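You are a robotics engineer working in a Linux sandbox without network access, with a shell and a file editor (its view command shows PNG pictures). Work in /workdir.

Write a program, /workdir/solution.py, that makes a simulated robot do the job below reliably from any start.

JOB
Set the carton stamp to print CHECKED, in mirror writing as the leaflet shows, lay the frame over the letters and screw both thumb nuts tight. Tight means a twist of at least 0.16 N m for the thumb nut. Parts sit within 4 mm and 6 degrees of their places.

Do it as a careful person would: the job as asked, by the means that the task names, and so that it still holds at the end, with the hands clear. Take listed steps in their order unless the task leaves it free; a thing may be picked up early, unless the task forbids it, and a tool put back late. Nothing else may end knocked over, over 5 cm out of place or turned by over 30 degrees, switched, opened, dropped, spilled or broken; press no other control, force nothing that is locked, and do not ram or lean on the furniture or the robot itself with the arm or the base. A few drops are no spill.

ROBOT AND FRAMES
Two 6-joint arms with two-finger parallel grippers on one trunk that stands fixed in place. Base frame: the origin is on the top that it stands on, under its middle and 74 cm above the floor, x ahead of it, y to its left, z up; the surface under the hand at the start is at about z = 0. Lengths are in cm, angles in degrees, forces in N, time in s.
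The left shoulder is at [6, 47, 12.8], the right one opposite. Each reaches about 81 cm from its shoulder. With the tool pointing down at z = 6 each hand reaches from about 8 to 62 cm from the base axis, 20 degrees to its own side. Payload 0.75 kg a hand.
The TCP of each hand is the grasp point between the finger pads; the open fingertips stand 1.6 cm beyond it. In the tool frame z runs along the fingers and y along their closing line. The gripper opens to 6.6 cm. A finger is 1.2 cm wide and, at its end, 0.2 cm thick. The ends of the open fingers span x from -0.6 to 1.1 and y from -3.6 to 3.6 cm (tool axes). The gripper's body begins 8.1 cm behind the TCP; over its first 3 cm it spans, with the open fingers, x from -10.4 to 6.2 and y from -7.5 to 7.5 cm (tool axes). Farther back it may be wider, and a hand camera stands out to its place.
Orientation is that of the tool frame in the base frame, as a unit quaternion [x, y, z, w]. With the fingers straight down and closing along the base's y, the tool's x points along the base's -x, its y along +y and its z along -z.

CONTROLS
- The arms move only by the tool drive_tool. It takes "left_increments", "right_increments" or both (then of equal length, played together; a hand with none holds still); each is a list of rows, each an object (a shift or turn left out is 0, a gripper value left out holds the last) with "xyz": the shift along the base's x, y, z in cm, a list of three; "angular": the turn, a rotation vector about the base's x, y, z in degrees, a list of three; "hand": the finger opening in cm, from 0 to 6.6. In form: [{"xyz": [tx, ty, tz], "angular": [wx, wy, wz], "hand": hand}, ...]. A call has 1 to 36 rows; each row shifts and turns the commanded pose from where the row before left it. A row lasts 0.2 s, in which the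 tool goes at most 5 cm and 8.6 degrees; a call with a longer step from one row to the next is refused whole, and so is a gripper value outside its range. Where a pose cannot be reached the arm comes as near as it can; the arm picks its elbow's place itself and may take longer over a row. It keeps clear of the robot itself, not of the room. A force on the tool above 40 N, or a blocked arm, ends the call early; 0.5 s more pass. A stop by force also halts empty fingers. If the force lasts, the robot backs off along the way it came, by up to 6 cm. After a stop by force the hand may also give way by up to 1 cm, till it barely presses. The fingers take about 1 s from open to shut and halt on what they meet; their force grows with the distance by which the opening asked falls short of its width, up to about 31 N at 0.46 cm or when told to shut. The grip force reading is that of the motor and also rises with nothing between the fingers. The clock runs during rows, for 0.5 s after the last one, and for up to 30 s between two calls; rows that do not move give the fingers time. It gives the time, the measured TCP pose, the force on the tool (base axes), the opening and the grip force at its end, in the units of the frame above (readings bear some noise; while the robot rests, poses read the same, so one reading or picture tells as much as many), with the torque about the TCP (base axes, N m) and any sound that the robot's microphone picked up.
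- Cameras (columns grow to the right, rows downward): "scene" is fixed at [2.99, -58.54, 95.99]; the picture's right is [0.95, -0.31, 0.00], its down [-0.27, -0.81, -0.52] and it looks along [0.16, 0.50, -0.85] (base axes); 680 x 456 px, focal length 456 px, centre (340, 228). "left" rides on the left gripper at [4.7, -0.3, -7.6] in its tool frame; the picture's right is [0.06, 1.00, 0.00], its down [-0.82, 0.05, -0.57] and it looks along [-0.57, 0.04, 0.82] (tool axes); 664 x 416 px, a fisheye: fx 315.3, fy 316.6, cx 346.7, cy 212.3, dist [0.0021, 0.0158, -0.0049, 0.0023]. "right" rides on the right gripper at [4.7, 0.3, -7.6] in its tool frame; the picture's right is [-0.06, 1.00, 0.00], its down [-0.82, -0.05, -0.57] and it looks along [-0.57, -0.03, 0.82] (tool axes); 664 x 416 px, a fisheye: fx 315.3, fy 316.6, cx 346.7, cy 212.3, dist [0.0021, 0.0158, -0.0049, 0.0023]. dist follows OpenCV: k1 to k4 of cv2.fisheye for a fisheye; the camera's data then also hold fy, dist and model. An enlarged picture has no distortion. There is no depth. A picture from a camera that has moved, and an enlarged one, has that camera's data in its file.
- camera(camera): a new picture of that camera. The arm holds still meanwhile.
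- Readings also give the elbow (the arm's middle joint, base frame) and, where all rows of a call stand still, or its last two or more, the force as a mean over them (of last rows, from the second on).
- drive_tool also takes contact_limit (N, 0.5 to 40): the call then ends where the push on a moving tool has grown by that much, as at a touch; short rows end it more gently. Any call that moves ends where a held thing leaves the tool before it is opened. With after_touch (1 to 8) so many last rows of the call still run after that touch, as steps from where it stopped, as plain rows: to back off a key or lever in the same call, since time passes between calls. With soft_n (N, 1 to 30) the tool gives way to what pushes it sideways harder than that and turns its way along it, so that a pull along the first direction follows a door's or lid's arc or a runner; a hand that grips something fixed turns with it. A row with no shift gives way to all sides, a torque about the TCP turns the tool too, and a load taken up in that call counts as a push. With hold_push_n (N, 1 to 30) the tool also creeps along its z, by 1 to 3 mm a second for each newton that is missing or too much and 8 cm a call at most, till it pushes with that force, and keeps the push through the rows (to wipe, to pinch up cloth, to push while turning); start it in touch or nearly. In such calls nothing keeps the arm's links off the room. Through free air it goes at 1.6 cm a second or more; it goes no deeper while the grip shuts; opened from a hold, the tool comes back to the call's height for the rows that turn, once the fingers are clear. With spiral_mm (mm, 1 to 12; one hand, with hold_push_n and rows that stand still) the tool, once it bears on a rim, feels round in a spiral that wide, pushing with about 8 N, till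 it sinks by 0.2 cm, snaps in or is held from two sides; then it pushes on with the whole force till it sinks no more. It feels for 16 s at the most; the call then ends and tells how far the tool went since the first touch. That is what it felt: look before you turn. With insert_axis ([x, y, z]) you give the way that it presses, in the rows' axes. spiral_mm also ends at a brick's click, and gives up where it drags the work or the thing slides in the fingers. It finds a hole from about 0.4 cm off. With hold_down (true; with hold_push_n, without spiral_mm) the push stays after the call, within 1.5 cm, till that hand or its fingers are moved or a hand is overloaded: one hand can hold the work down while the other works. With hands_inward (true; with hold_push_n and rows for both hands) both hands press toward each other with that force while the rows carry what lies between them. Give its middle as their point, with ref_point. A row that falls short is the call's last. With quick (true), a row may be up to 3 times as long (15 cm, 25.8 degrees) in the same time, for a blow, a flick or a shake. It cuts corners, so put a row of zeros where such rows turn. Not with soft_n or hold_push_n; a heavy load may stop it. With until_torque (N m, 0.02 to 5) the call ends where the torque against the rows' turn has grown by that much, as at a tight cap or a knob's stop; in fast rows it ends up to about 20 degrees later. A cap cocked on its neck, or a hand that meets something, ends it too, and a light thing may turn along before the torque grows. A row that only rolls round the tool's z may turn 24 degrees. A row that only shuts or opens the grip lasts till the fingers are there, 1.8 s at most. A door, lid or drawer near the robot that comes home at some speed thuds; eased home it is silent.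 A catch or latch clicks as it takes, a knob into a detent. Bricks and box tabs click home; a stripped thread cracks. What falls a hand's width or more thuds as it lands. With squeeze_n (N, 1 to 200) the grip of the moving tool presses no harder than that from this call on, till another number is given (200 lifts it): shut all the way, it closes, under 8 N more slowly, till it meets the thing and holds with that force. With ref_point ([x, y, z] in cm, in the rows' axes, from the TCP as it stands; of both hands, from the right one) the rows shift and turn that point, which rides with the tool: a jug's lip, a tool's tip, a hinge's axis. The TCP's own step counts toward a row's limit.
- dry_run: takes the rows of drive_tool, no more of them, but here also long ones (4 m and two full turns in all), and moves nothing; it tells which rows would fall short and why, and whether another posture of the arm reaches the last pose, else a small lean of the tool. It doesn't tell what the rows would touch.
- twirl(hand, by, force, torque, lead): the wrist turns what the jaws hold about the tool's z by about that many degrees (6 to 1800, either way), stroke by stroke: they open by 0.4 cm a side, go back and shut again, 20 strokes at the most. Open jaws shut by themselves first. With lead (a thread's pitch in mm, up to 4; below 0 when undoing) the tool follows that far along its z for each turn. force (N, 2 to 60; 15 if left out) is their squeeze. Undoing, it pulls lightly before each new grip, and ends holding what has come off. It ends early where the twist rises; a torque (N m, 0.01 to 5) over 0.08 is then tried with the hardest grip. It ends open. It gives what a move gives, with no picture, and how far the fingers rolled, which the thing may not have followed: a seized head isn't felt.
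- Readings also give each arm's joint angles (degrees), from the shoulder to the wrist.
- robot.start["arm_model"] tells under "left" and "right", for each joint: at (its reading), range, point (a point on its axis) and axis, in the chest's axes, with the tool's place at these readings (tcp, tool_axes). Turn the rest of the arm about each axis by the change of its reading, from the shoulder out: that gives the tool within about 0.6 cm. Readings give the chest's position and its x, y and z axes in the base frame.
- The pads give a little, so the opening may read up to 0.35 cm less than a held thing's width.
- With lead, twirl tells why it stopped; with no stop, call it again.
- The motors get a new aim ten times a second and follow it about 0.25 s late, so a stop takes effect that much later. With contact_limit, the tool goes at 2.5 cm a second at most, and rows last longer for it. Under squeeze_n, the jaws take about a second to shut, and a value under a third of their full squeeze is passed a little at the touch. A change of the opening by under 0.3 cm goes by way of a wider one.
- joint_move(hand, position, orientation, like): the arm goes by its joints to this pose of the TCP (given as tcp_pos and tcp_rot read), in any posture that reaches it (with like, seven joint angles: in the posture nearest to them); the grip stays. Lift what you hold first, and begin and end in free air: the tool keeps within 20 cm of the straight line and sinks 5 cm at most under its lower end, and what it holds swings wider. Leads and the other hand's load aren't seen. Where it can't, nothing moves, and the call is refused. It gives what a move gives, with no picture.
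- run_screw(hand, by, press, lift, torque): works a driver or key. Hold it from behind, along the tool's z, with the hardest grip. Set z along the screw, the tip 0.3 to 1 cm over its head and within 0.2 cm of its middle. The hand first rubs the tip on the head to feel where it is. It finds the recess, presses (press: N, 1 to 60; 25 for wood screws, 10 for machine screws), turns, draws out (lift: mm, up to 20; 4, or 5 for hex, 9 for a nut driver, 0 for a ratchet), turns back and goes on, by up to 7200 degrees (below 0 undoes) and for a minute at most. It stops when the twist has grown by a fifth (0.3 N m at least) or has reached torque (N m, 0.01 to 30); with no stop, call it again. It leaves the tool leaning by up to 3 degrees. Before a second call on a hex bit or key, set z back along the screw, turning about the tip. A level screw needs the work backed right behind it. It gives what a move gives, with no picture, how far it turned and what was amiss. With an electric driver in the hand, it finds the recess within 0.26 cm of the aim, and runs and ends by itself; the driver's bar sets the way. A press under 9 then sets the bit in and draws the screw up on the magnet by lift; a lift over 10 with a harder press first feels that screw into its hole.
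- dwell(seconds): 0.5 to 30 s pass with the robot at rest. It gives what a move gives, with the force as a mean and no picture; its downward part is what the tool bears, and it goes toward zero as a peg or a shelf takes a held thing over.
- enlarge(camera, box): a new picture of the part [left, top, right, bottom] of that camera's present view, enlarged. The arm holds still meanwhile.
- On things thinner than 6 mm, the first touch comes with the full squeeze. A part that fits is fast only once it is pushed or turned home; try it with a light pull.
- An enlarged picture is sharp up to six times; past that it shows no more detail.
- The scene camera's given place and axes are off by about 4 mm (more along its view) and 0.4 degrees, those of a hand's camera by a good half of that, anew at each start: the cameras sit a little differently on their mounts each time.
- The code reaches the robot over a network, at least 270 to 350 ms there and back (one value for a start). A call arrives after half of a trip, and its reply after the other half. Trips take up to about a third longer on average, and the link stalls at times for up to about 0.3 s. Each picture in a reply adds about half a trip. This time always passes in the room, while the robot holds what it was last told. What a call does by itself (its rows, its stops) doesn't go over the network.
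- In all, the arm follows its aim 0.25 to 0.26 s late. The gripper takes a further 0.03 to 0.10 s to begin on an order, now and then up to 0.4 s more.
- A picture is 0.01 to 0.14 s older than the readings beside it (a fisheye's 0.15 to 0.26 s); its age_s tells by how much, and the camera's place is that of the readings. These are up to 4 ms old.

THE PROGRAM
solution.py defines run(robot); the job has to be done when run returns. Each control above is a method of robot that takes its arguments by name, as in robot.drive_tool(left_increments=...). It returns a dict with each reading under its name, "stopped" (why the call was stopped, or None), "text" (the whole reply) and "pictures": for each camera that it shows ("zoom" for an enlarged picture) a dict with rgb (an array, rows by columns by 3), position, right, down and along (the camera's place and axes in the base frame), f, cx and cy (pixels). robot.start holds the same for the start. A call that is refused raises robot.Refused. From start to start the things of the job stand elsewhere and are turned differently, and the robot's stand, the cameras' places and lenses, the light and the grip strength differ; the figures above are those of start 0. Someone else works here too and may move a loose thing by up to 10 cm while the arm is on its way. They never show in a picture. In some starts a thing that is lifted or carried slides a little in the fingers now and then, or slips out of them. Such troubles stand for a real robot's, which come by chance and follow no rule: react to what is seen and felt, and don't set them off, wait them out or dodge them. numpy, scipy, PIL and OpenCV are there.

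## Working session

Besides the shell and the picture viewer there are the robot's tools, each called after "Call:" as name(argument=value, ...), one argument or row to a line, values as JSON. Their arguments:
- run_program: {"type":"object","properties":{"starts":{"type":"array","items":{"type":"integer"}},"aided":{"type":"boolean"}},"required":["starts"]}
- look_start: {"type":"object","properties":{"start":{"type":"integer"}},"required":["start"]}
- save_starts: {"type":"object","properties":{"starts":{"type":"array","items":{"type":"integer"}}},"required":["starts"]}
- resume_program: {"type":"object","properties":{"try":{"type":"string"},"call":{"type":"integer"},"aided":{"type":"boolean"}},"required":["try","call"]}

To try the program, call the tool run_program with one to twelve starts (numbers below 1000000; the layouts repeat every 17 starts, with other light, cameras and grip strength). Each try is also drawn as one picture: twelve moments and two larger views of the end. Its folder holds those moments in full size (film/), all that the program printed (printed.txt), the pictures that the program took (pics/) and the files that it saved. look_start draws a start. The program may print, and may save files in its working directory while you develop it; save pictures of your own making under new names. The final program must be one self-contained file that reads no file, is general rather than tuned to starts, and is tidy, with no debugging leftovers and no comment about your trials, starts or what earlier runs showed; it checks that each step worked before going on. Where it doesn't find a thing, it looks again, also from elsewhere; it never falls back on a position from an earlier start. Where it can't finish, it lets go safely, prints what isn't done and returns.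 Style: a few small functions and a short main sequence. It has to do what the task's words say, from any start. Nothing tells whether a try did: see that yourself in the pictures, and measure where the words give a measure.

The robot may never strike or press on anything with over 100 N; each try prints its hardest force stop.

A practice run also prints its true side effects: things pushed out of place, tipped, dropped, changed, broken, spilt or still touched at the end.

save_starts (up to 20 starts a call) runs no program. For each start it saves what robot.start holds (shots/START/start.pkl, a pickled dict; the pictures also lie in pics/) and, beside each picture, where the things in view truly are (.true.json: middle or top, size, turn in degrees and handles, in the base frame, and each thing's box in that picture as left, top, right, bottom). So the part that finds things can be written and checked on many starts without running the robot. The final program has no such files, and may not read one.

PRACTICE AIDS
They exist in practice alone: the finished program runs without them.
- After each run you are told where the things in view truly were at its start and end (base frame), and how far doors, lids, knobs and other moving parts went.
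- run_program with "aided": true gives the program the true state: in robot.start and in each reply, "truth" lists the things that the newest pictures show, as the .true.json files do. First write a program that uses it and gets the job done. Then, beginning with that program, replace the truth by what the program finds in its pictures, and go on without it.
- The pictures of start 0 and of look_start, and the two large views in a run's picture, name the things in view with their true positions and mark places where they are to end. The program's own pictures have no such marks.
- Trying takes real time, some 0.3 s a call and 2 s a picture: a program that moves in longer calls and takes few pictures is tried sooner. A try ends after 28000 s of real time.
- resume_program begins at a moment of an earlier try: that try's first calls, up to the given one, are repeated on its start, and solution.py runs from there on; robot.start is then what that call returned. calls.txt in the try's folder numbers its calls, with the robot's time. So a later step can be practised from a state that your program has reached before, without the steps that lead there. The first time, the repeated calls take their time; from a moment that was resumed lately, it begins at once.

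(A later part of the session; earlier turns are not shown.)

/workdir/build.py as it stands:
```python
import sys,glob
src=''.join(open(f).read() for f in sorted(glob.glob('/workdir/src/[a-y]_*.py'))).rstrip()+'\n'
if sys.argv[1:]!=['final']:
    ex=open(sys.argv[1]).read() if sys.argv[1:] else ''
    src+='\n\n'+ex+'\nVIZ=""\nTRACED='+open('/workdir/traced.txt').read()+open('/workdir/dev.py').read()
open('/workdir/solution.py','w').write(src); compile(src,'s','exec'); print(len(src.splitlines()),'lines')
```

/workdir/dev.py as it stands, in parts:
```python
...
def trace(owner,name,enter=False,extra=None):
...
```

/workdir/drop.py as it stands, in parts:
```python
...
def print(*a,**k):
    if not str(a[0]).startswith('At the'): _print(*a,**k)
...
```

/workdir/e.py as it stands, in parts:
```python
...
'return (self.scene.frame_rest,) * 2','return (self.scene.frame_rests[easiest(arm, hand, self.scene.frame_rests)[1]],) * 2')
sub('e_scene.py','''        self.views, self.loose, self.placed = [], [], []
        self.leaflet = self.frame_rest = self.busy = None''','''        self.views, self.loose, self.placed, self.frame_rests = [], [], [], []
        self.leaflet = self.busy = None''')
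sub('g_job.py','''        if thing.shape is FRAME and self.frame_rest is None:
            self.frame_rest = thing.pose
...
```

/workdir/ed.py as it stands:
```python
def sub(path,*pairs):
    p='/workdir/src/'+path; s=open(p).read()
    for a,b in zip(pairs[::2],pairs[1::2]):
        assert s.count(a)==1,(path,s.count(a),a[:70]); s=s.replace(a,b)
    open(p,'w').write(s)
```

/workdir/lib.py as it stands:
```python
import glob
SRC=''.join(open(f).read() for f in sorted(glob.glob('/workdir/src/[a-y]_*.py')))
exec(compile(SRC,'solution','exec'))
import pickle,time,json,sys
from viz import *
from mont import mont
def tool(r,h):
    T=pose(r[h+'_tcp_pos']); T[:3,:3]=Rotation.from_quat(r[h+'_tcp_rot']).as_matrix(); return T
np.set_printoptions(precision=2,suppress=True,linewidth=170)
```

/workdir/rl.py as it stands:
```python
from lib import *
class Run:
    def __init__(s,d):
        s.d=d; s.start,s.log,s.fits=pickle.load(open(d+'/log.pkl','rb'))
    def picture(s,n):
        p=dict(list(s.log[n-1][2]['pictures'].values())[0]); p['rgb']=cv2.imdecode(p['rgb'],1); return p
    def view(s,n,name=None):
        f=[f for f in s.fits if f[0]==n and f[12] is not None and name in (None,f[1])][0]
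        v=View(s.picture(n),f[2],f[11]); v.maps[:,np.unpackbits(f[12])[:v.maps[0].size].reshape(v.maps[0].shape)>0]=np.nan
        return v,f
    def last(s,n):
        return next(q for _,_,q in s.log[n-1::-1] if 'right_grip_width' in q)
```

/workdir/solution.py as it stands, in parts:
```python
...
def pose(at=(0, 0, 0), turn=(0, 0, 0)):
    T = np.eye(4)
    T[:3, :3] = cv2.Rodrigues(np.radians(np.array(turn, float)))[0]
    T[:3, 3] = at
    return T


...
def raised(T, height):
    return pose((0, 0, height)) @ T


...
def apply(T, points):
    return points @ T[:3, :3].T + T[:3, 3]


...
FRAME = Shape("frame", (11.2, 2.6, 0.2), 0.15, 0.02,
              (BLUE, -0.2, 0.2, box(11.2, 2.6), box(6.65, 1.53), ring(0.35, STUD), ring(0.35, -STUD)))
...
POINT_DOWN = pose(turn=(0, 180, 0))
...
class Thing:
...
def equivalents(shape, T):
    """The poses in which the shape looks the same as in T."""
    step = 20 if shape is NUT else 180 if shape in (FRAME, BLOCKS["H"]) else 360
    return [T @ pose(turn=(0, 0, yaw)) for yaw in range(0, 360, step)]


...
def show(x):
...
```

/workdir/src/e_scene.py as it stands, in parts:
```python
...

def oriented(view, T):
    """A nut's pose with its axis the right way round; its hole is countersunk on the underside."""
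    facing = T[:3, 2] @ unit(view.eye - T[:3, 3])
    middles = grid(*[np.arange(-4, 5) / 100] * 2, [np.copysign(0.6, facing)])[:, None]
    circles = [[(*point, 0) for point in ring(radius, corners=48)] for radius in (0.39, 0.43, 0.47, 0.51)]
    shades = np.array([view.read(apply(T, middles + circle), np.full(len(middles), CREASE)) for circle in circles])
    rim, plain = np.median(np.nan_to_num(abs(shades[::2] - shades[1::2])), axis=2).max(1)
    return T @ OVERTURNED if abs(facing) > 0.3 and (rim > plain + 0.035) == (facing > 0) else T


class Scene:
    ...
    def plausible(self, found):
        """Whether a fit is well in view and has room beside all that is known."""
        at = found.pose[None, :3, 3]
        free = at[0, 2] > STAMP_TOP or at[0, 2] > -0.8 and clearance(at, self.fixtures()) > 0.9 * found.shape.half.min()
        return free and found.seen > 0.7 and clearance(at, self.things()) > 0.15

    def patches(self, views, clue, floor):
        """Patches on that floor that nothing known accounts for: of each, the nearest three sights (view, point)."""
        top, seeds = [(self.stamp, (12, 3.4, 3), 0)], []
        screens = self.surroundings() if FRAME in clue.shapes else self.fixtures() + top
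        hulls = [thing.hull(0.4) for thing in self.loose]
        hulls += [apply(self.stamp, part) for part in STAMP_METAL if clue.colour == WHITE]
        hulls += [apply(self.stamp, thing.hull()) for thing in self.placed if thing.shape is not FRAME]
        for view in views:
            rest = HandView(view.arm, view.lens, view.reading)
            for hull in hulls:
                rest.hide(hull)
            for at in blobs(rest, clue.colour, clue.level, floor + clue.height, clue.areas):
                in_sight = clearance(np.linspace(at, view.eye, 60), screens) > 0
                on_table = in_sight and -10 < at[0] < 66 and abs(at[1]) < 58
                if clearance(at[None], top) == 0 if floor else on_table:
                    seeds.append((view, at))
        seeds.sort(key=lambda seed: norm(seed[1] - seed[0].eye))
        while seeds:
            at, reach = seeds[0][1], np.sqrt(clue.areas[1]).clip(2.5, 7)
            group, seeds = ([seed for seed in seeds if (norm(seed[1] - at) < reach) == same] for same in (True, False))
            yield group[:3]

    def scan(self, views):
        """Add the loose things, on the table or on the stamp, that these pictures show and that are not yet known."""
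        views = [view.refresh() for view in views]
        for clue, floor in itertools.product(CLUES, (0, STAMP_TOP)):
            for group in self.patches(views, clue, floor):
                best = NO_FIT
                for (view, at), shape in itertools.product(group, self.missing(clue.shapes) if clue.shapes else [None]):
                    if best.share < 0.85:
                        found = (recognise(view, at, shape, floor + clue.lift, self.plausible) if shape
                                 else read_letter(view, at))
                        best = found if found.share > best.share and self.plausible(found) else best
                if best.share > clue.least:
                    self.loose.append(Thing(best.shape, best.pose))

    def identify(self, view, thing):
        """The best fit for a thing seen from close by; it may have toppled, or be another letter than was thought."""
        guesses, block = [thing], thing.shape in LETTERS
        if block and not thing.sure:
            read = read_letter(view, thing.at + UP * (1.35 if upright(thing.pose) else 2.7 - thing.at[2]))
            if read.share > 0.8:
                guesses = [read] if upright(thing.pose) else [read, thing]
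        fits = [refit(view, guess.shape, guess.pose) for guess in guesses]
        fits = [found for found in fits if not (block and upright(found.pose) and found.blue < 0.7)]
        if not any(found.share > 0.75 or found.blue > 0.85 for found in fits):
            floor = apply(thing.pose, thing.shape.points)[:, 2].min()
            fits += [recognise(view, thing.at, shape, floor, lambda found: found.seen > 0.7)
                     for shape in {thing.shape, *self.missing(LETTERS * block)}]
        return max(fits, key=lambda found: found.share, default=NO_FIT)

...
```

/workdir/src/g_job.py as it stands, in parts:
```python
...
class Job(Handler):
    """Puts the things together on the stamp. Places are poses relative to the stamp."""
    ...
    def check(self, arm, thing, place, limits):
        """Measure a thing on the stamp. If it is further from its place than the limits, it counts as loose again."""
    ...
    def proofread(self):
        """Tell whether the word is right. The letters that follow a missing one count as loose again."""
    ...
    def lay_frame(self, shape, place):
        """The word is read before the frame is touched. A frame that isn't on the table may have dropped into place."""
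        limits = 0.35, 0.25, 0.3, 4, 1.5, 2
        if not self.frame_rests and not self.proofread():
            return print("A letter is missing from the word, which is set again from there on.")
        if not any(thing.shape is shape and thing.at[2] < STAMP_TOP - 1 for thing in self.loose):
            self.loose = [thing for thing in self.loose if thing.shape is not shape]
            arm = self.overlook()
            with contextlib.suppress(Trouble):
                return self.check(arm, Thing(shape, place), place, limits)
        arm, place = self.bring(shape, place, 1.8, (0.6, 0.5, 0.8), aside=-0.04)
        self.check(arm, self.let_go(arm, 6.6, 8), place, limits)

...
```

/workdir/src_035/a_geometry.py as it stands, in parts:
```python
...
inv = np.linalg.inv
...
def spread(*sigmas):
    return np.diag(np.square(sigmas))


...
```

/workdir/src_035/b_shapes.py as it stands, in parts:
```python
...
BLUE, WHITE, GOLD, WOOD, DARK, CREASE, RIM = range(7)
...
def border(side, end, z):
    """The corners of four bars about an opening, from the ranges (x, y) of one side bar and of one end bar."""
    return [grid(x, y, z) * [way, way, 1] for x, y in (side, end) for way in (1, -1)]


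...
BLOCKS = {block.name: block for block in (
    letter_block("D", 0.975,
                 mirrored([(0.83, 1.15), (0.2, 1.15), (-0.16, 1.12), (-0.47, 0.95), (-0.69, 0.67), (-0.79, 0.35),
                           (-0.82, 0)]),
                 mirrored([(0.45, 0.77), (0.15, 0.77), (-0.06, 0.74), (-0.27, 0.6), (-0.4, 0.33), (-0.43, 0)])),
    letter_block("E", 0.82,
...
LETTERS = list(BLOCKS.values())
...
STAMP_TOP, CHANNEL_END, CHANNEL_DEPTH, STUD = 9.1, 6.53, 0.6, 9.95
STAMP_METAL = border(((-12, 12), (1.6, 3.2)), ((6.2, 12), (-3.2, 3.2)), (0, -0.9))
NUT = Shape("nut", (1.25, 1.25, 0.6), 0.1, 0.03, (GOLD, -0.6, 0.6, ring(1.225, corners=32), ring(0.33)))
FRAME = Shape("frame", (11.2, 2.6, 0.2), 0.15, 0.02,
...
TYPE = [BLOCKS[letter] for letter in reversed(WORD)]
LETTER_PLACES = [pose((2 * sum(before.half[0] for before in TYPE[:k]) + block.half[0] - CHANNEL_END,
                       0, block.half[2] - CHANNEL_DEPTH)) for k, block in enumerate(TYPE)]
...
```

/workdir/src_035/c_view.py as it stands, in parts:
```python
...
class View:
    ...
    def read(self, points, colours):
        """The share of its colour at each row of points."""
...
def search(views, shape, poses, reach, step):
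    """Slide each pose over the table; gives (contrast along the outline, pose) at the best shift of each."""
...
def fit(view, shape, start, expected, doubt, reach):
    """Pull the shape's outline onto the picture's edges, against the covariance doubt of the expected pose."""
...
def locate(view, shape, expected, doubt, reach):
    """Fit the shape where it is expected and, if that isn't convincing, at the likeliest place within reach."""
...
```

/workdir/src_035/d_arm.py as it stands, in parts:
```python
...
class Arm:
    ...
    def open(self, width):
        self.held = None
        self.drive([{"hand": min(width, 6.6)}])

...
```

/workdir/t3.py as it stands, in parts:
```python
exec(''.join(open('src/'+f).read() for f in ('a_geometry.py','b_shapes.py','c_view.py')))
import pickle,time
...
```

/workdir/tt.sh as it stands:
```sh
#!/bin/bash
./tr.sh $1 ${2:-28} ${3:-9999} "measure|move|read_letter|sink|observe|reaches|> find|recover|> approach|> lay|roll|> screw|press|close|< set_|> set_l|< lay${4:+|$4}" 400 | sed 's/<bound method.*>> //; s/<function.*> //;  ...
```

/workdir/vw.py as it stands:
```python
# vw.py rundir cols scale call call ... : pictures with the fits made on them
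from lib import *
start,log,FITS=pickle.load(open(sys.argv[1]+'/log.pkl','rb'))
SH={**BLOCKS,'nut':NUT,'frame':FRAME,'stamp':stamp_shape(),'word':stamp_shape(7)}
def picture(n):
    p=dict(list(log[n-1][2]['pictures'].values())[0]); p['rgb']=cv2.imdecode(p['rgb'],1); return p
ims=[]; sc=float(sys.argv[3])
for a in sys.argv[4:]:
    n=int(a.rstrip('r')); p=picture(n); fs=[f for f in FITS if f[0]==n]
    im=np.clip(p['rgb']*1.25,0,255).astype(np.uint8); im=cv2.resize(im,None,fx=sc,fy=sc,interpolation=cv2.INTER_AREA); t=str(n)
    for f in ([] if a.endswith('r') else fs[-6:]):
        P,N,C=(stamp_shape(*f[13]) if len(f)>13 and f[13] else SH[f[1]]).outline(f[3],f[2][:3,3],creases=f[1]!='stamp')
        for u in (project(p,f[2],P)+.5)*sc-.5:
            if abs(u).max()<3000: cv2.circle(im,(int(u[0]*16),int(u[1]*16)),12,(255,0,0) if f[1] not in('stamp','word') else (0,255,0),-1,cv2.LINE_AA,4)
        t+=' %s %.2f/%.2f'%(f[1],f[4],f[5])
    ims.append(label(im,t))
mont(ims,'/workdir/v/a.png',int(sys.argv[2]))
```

```bash
cd /workdir; grep "recognise" runs/038_start102/trace.txt | sed 's/<bound method.*>> //; s/<function.*> / INSPECT /' | grep -E "sh0\.(6[6-9]|[7-9])|INSPECT.*sh0\.(5[5-9]|6)" | cut -c1-150; echo; echo REAL; cat > t51.py <<'E'
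import glob,re
for f in sorted(glob.glob('runs/02[4-9]*/trace.txt')+glob.glob('runs/03[01]*/trace.txt')):
    L=open(f).read().split('\n')
    for i,l in enumerate(L):
        m=re.search(r'recognise +\[(.*?)\] ([A-Z]) ([\d.]+) <(bound|func).* = (.*) sh([\d.]+) bl([\d.]+)',l)
        if m and float(m[6])>(0.66 if m[4]=='bound' else 0.55): print(f[5:16],l[:4],m[3],m[4],m[5],m[6],m[7])
E
python3 t51.py
```

```text
  29  793.9   recognise  [ 37.55 -36.1    1.9 ] frame 0.80 = frame(37.75 -36.28 1.09 y71.9 t1.5) sh0.95 bl0.95 seen0.98 #15
  29  793.9   recognise  [ 41.07 -18.02   0.8 ] nut 0 = nut(41.02 -17.95 0.89 y-80.2 t1.9) sh0.88 bl0.00 seen1.00 #15
  29  793.9   recognise  [ 21.49 -44.77   0.8 ] nut 0 = nut(21.55 -44.88 0.42 y80.1 t1.2) sh0.86 bl0.00 seen1.00 #15
 364 1296.7   recognise  [26.71 -6.38 10.9 ] E 9.10 = E(27.07 -8.92 10.23 y-179.7 t176.8) sh0.69 bl0.00 seen1.00 #364
 379 1366.1   recognise  [26.68 -2.32 10.6 ] E 9.10 = E(27.76 -2.50 10.87 y-0.4 t124.7) sh0.69 bl0.00 seen1.00 #379
 384 1398.6   recognise  [27.76 -2.5  10.87] E 9.11  INSPECT = E(27.11 -2.15 11.15 y-1.2 t126.2) sh0.59 bl0.00 seen1.00 #384
 389 1413.5   recognise  [27.11 -2.15 11.15] E 9.25  INSPECT = E(26.91 -1.60 11.65 y0.1 t153.1) sh0.66 bl0.00 seen1.00 #389
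 394 1426.5   recognise  [26.91 -1.6  11.65] E 9.88  INSPECT = E(26.91 -2.98 12.38 y-0.8 t150.8) sh0.65 bl0.00 seen1.00 #394
 409 1459.3   recognise  [26.4  -1.87 10.6 ] E 9.10 = E(27.51 -2.53 10.36 y178.3 t177.1) sh0.68 bl0.00 seen0.91 #409
 415 1487.6   recognise  [27.51 -2.53 10.36] E 8.97  INSPECT = E(27.41 -6.32 9.83 y-1.1 t101.3) sh0.60 bl0.00 seen1.00 #415
 424 1505.2   recognise  [26.4   1.79 10.6 ] E 9.10 = E(28.37 1.32 10.94 y89.3 t160.3) sh0.68 bl0.00 seen1.00 #422
 430 1542.4   recognise  [28.37  1.32 10.94] E 9.39  INSPECT = E(27.50 1.21 11.11 y90.4 t158.7) sh0.55 bl0.00 seen1.00 #430
 467 1630.7   recognise  [ 35.73 -34.35   1.8 ] E 0 = E(35.19 -36.00 1.61 y-17.3 t169.8) sh0.69 bl0.00 seen0.76 #453
 484 1674.5   recognise  [ 37.26 -36.36   1.9 ] frame 0.80 = frame(37.57 -36.38 1.17 y72.2 t1.2) sh0.98 bl0.98 seen1.00 #482

REAL
024_start51   27 9.10 bound D(27.62 -19.73 10.50 y0.6 t177.9) 0.71 0.00
024_start51   27 9.10 bound D(28.41 -20.49 10.44 y89.8 t177.4) 0.70 0.00
025_start11   94 9.10 bound K(27.69 -3.72 10.25 y-0.2 t178.6) 0.71 0.00
025_start11  298 9.10 bound K(31.04 -11.02 10.71 y90.7 t156.4) 0.68 0.00
025_start11  447 8.92 func K(31.90 -10.10 11.07 y0.9 t154.5) 0.65 0.00
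025_start11  452 9.12 func K(32.04 -9.97 9.92 y-179.3 t160.5) 0.61 0.00
025_start11  471 9.00 func K(32.26 -9.94 10.21 y-179.8 t174.6) 0.64 0.00
025_start11  510 9.10 bound K(29.78 -12.07 10.92 y99.5 t130.6) 0.70 0.00
025_start11  514 8.98 func K(29.17 -11.03 10.61 y89.6 t155.3) 0.67 0.00
025_start11  519 9.05 func K(28.20 -9.14 9.31 y-3.4 t146.6) 0.59 0.00
025_start11  524 9.46 func K(28.24 -11.63 12.39 y-92.6 t176.5) 0.57 0.68
025_start11  532 10.95 func K(30.24 -10.69 12.61 y90.8 t163.1) 0.81 0.00
025_start11  543 10.95 func K(28.44 -9.53 13.47 y179.4 t175.9) 0.67 0.00
025_start11  548 12.03 func K(28.83 -10.09 12.43 y0.2 t176.9) 0.62 0.00
026_start59   27 0 bound E(18.77 -3.31 1.14 y-170.6 t95.2) 0.70 0.00
026_start59   27 0 bound E(20.87 0.96 1.69 y-8.9 t153.1) 0.71 0.00
026_start59  181 0 bound E(18.75 -3.42 1.60 y12.1 t114.0) 0.81 0.81
026_start59  181 0 bound K(18.78 -3.43 1.53 y-163.1 t114.2) 0.79 0.71
026_start59  181 0 bound K(18.96 -3.78 1.39 y141.9 t105.9) 0.69 0.60
026_start59  181 0 bound K(3.57 33.74 0.40 y151.7 t92.0) 0.83 0.79
026_start59  194 0.02 func K(4.37 34.41 1.10 y-101.8 t92.5) 0.78 0.56
026_start59  340 0.38 func E(18.64 -2.92 1.14 y-171.8 t87.3) 0.82 0.92
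026_start59  393 0 bound E(19.80 -23.90 0.87 y129.1 t91.6) 0.84 0.79
030_start76   28 0 bound E(18.70 -3.24 1.24 y-179.6 t95.6) 0.69 0.00
030_start78  167 0 bound K(38.36 29.97 1.83 y-92.5 t127.5) 0.72 0.00
031_start85  448 0 bound C(38.07 24.87 1.60 y6.4 t0.6) 0.68 0.90
```

```bash
cd /workdir; cat > t52.py <<'E'
from rl import *
import glob,re
for d in sorted(glob.glob('runs/0[23]*/log.pkl')):
    d=d[:-8]; r=Run(d)
    ns=[int(l[:4]) for l in open(d+'/trace.txt') if re.search(r'\d   inspect ',l)]
    for n in ns:
        fs=[f for f in r.fits if f[0]==n and f[1] in BLOCKS]
        if fs:
            f=max(fs,key=lambda f:f[4])
            if f[3][2,2]<0.9: print(d[5:],n,f[1],f[3][:3,3],'%.2f sh%.2f bl%.2f'%(f[3][2,2],f[4],f[5]),len(fs))
E
python3 t52.py; python3 vw.py runs/038_start102 4 0.5 370r 384r 389r 394r 415r 375r 377r 379r
```

```text
030_start76 311 E [18.12 -2.63  1.17] -0.00 sh0.78 bl0.55 2
030_start76 317 E [18.31 -2.71  1.14] 0.00 sh0.79 bl0.55 2
038_start102 384 E [27.11 -2.15 11.15] -0.59 sh0.67 bl0.00 49
038_start102 389 E [26.91 -1.6  11.65] -0.89 sh0.73 bl0.00 49
038_start102 394 E [26.91 -2.98 12.38] -0.87 sh0.73 bl0.00 48
038_start102 415 E [27.7   1.45 11.67] 0.38 sh0.62 bl0.12 49
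```

View /workdir/v/a.png

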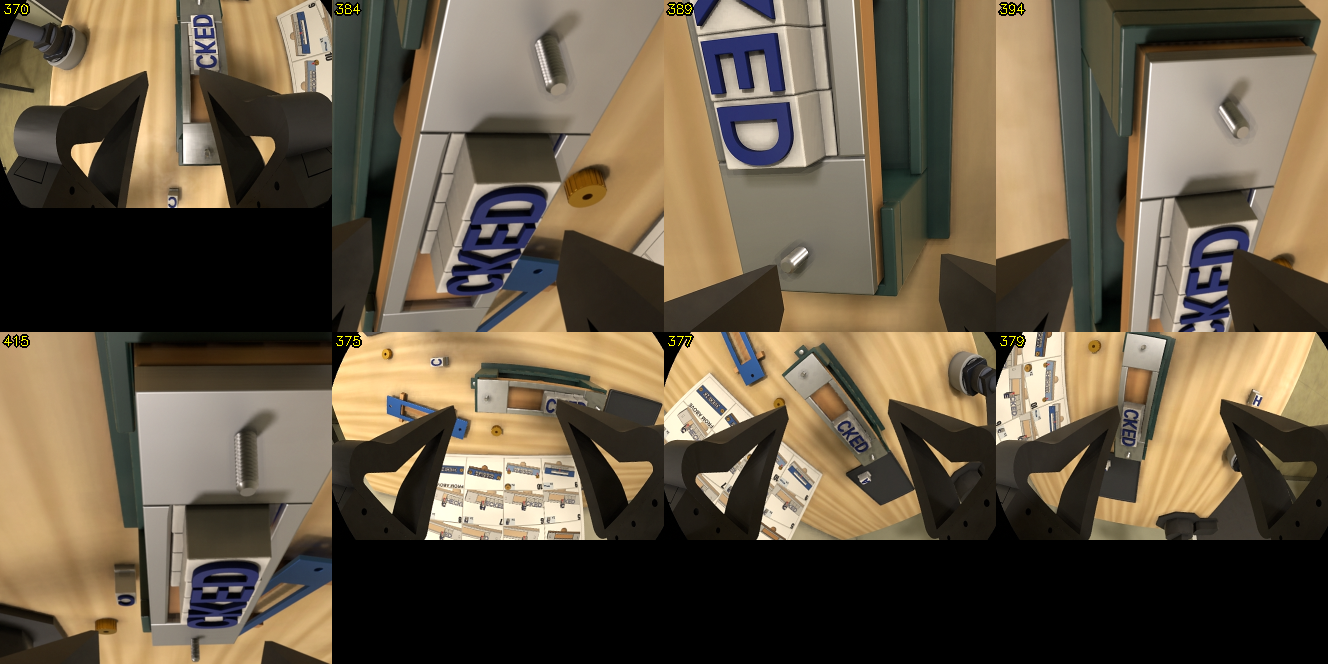

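```bash
cd /workdir; python3 - <<'E'
from ed import sub
sub('e_scene.py','''def oriented(view, T):
''','''def distinct(found):
    """Whether a fit is well in view. On the stamp, whose metal looks like the blocks, a block's letter has to show."""
    return found.seen > 0.7 and (found.shape not in LETTERS or found.pose[2, 3] < STAMP_TOP or found.blue > 0.4)


def oriented(view, T):
''','''return free and found.seen > 0.7 and''','''return free and distinct(found) and''',
'''floor, lambda found: found.seen > 0.7)''','''floor, distinct)''',
'''        hulls += [apply(self.stamp, part) for part in STAMP_METAL if clue.colour == WHITE]
''','',
'''            for group in self.patches(views, clue, floor):
''','''            if floor and clue.colour == WHITE:
                continue
            for group in self.patches(views, clue, floor):
''')
sub('b_shapes.py','''STAMP_METAL = border(((-12, 12), (1.6, 3.2)), ((6.2, 12), (-3.2, 3.2)), (0, -0.9))
''','')
sub('g_job.py','''            return print("A letter is missing from the word, which is set again from there on.")
''','''            print("A letter is missing from the word, which is set again from there on.")
            return
''','''                return self.check(arm, Thing(shape, place), place, limits)
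''','''                self.check(arm, Thing(shape, place), place, limits)
                return
''')
E
python3 build.py final; python3 unused.py; awk 'length>120' solution.py; diff -r src_035 src; grep -A4 "> lay_frame" runs/038_start102/trace.txt | cut -c1-200; python3 - <<'E'
from rl import *
r=Run('runs/038_start102')
import collections
c=collections.Counter(f[0] for f in r.fits if f[1] in BLOCKS and f[10]==0.4 and abs(f[9][0,0]-0.09)<1e-6)
for n in c: print(n,[(f[1],round(f[5],2),round(f[6],2)) for f in r.fits if f[0]==n and f[1] in BLOCKS][:7])
E
```

```text
1500 lines
[(25, 'pick'), (21, 'fit'), (20, 'patches'), (19, 'rest'), (19, 'outline'), (19, 'move'), (19, 'check'), (19, 'bring'), (18, 'screw_nut'), (18, 'measure'), (18, '__init__'), (17, 'approach')]
diff -r src_035/b_shapes.py src/b_shapes.py
111d110
< STAMP_METAL = border(((-12, 12), (1.6, 3.2)), ((6.2, 12), (-3.2, 3.2)), (0, -0.9))
diff -r src_035/e_scene.py src/e_scene.py
33c33
<     steps = np.arange(-0.9, 0.9, 0.006) * (view.eye[2] - height)
---
>     steps = np.arange(-0.9, 0.9, 0.006) * max(view.eye[2] - height, 25)
97a98,102
> def distinct(found):
>     """Whether a fit is well in view. On the stamp, whose metal looks like the blocks, a block's letter has to show."""
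>     return found.seen > 0.7 and (found.shape not in LETTERS or found.pose[2, 3] < STAMP_TOP or found.blue > 0.4)
> 
> 
125a131,135
>     @property
>     def fallen(self):
>         """The loose things that lie on the stamp."""
>         return [thing for thing in self.loose if thing.at[2] > STAMP_TOP]
> 
221c231
<         return free and found.seen > 0.7 and clearance(at, self.things()) > 0.15
---
>         return free and distinct(found) and clearance(at, self.things()) > 0.15
228d237
<         hulls += [apply(self.stamp, part) for part in STAMP_METAL if clue.colour == WHITE]
248a258,259
>             if floor and clue.colour == WHITE:
>                 continue
270c281
<             fits += [recognise(view, thing.at, shape, floor, lambda found: found.seen > 0.7)
---
>             fits += [recognise(view, thing.at, shape, floor, distinct)
278c289,290
<         if found.share < 0.55:
---
>         in_place = [apply(self.stamp, other.at) for other in self.placed if other.shape is found.shape]
>         if found.share < 0.55 or any(norm(at - found.pose[:3, 3]) < 1.7 for at in in_place):
291c303
<         """Look at this part of the table from two sides."""
---
>         """Look at this part of the table from three sides."""
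296c308
<         for turn in (-45, 45):
---
>         for turn in (-50, 0, 50):
diff -r src_035/g_job.py src/g_job.py
19,20c19
<             fallen = [thing for thing in self.loose if thing.at[2] > STAMP_TOP]
<             things = fallen or [thing for thing in self.loose if thing.shape is shape] + self.doubtful(shape)
---
>             things = self.fallen or [thing for thing in self.loose if thing.shape is shape] + self.doubtful(shape)
123c122
<                 if plan.direct and thing.shape is shape:
---
>                 if plan.direct and thing.shape is shape and not self.fallen:
221a221,238
>     def overlook(self):
>         """Bring the working hand to where it sees the whole stamp; gives its arm."""
>         arm, lookouts = self.busy, [raised(T, 9.2) for T in equivalents(FRAME, self.stamp)]
>         arm.open(6.6)
>         arm.travel(arm.leaned(lookouts[easiest(arm, POINT_DOWN, lookouts)[1]] @ POINT_DOWN))
>         return arm
> 
>     def proofread(self):
>         """Tell whether the word is right. The letters that follow a missing one count as loose again."""
>         view = self.overlook().look(apply(self.stamp, FRAME.corners))
>         self.anchor(view)
>         fits = [fit(view, block, T, T, spread(0.3, 0.2, 0.2, 2, 2, 2), 0.4)
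>                 for block, T in zip(TYPE, self.stamp @ LETTER_PLACES)]
>         right = next((k for k, found in enumerate(fits) if found.blue < 0.55 and found.seen > 0.5), len(fits))
>         self.placed = self.placed[:right]
>         self.loose += [Thing(found.shape, found.pose) for found in fits[right:] if found.blue > 0.55]
>         return right == len(TYPE)
> 
223c240
<         """A frame that isn't on the table is first looked for in its place, as it may have dropped there."""
---
>         """The word is read before the frame is touched. A frame that isn't on the table may have dropped into place."""
224a242,244
>         if not self.frame_rests and not self.proofread():
>             print("A letter is missing from the word, which is set again from there on.")
>             return
227,228c247
<             arm, lookouts = self.busy, [raised(T, 9) for T in equivalents(shape, self.stamp @ place)]
<             arm.travel(arm.leaned(lookouts[easiest(arm, POINT_DOWN, lookouts)[1]] @ POINT_DOWN))
---
>             arm = self.overlook()
230c249,250
<                 return self.check(arm, Thing(shape, place), place, limits)
---
>                 self.check(arm, Thing(shape, place), place, limits)
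>                 return
300a321,329
>     def work(self, steps):
>         """Take the step that is due, each of which puts one thing in place; gives the steps that aren't done."""
>         left = steps
>         for _ in range(3 * len(steps)):
>             if not left or not self.persist(*left[0]):
>                 break
>             left = steps[len(self.placed):]
>         return left
> 
314,316c343
<     if job.take_stock():
<         while steps and job.persist(*steps[0]):
<             steps.pop(0)
---
>     left = job.work(steps) if job.take_stock() else steps
318c345
<     print("Not done: " + ", ".join(shape.name for _, shape, _ in steps) if steps else "Done.")
---
>     print("Not done: " + ", ".join(shape.name for _, shape, _ in left) if left else "Done.")
  35  815.7 > lay_frame  frame (0.00 0.00 0.20 y0.0 t0.0)
  37  819.6   move right (29.82 -9.83 18.30 y-90.4 t180.0) 0.50 = None n1 miss [-0.1  -0.34  0.57  0.7  -0.48 -0.09] F [1.9, 2.8, 0.6]
  38  819.6   measure   stamp (29.82 -9.83 9.10 y-90.4 t0.0) [0.02 0.02 0.02 0.10 0.10 0.10] 1.00 = (29.72 -9.69 9.10 y-90.3 t0.0) #38 sh0.82 e [-0.11 -0.48 -0.15 -1.56 -0.45 -1.4 ]
  38  819.6 < lay_frame  = None 
  38  819.6 > set_letter  E (-3.76 0.00 0.75 y0.0 t0.0)
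--
 664 1945.2 > lay_frame  frame (0.00 0.00 0.20 y0.0 t0.0)
 668 1951.3   move right (29.75 -9.97 18.30 y-90.1 t180.0) 0.50 = None n1 miss [-0.05  0.01 -0.04 -0.34  0.27  0.19] F [-1.0, -2.6, -1.7]
 669 1951.3   measure   stamp (29.75 -9.97 9.10 y-90.1 t0.0) [0.02 0.02 0.02 0.10 0.10 0.10] 1.00 = (29.75 -9.98 9.10 y-90.1 t0.0) #669 sh0.98 e [-0.06 -0.46 -0.09 -1.97 -0.32 -0.91]
 669 1951.3 > find  frame (0.00 0.00 0.20 y0.0 t0.0)
 669 1951.3 < find  = frame(37.57 -36.38 1.17 y72.2 t1.2) 
38 [('D', np.float64(0.91), np.float64(1.0)), ('E', np.float64(0.0), np.float64(1.0)), ('K', np.float64(0.92), np.float64(1.0)), ('C', np.float64(0.92), np.float64(1.0)), ('E', np.float64(0.92), np.float64(1.0)), ('H', np.float64(0.91), np.float64(1.0)), ('C', np.float64(0.55), np.float64(0.75))]
669 [('D', np.float64(0.93), np.float64(1.0)), ('E', np.float64(0.92), np.float64(1.0)), ('K', np.float64(0.9), np.float64(1.0)), ('C', np.float64(0.92), np.float64(1.0)), ('E', np.float64(0.92), np.float64(1.0)), ('H', np.float64(0.93), np.float64(1.0)), ('C', np.float64(0.87), np.float64(0.72))]
```

```bash
cd /workdir; cat > t53.py <<'E'
from rl import *
import glob
def test(v,S,tag):
    a=[fit(v,b,T,T,spread(0.3,0.2,0.2,2,2,2),0.4) for b,T in zip(TYPE,S@LETTER_PLACES)]
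    b=[locate(v,b,T,spread(0.3,0.2,0.2,2,2,2),0.5) for b,T in zip(TYPE,S@LETTER_PLACES)]
    c=[locate(v,b,T,spread(0.3,0.2,0.2,2,2,2),0.5) for b,T in zip(TYPE[1:]+TYPE[:1],S@LETTER_PLACES)]
    print(tag,*[np.array([f.blue for f in x]) for x in(a,b,c)])
r=Run('runs/038_start102')
for n in (38,669):
    v,f=r.view(n,'D'); S=f[7]@inv(LETTER_PLACES[0]); test(v,S,n)
    for dx in (0.35,-0.35): test(v,S@pose((dx,0,0)),dx)
E
python3 t53.py; python3 vw.py runs/038_start102 2 0.8 38 669
```

```text
38 [0.91 0.   0.92 0.92 0.92 0.91 0.55] [0.91 0.   0.92 0.92 0.91 0.91 0.87] [0.57 0.   0.2  0.33 0.39 0.16 0.53]
0.35 [0.91 0.13 0.92 0.92 0.38 0.91 0.87] [0.91 0.01 0.92 0.92 0.92 0.91 0.87] [0.57 0.17 0.22 0.3  0.51 0.16 0.51]
-0.35 [0.91 0.13 0.92 0.92 0.92 0.91 0.13] [0.91 0.13 0.92 0.92 0.92 0.91 0.54] [0.58 0.11 0.31 0.33 0.39 0.16 0.28]
669 [0.93 0.92 0.9  0.92 0.92 0.93 0.87] [0.93 0.92 0.9  0.92 0.92 0.93 0.87] [0.58 0.49 0.22 0.34 0.41 0.23 0.5 ]
0.35 [0.92 0.92 0.91 0.92 0.92 0.93 0.87] [0.92 0.92 0.91 0.92 0.92 0.93 0.87] [0.56 0.49 0.23 0.32 0.51 0.18 0.5 ]
-0.35 [0.92 0.92 0.9  0.92 0.92 0.93 0.11] [0.92 0.92 0.9  0.92 0.92 0.93 0.87] [0.58 0.49 0.42 0.35 0.39 0.19 0.5 ]
```

View /workdir/v/a.png

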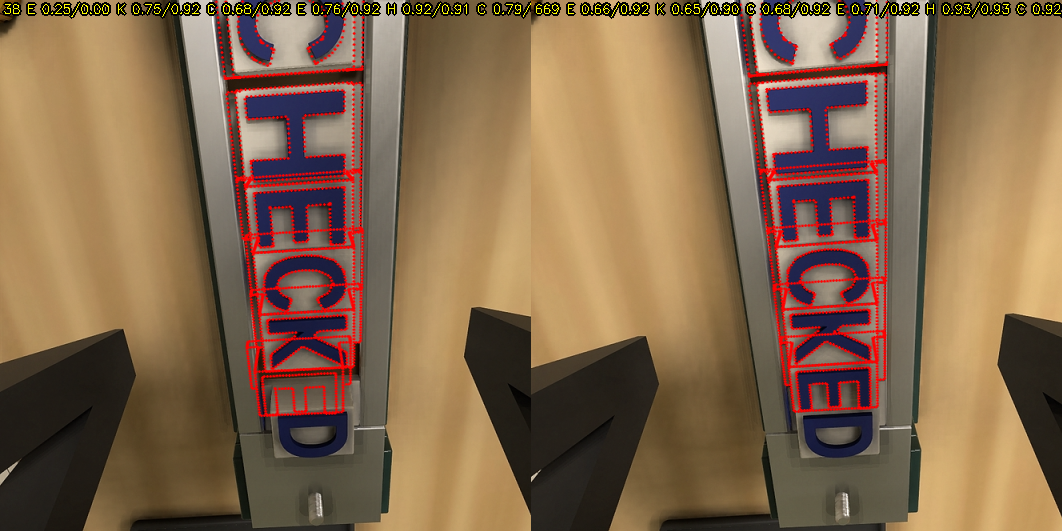

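```bash
cd /workdir; python3 - <<'E'
from ed import sub
sub('g_job.py','''[raised(T, 9.2) for T in equivalents(FRAME, self.stamp)]''','''[T @ pose((-2.5, 0, 9.2)) for T in equivalents(FRAME, self.stamp)]''',
'''        fits = [fit(view, block, T, T, spread(0.3, 0.2, 0.2, 2, 2, 2), 0.4)
                for block, T in zip(TYPE, self.stamp @ LETTER_PLACES)]
        right = next((k for k, found in enumerate(fits) if found.blue < 0.55 and found.seen > 0.5), len(fits))
''','''        doubt = spread(0.3, 0.2, 0.2, 2, 2, 2)
        fits = [locate(view, letter.shape, self.stamp @ letter.pose, doubt, 0.6) for letter in self.placed]
        right = next((k for k, found in enumerate(fits) if found.blue < 0.5 < found.seen), len(fits))
''','''if found.blue > 0.55]''','''if found.blue > 0.5]''')
E
python3 build.py final; python3 unused.py; awk 'length>120' solution.py; rm -rf src_039; cp -r src src_039; python3 - <<'E'
from rl import *
r=Run('runs/038_start102')
for n in (38,669):
    v,f=r.view(n,'D'); S=f[7]@inv(LETTER_PLACES[0])
    class J:
        stamp=S; placed=[Thing(b,T) for b,T in zip(TYPE,LETTER_PLACES)]; loose=[]
        def overlook(s): return s
        def look(s,p): return v
        def anchor(s,v): pass
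    j=J(); print(Job.proofread(j),len(j.placed),[t.shape.name for t in j.loose]); J.loose=[]
print((S@pose((-2.5,0,9.2))@POINT_DOWN)[:3], S[:3,3])
E
```

```text
1500 lines
[(25, 'pick'), (21, 'fit'), (20, 'patches'), (19, 'rest'), (19, 'outline'), (19, 'move'), (19, 'check'), (19, 'bring'), (18, 'screw_nut'), (18, 'measure'), (18, '__init__'), (17, 'approach')]
False 1 ['K', 'C', 'E', 'H', 'C']
True 7 []
[[ 0.    1.   -0.   29.76]
 [ 1.   -0.   -0.   -7.48]
 [-0.    0.   -1.   18.3 ]] [29.76 -9.98  9.1 ]
```

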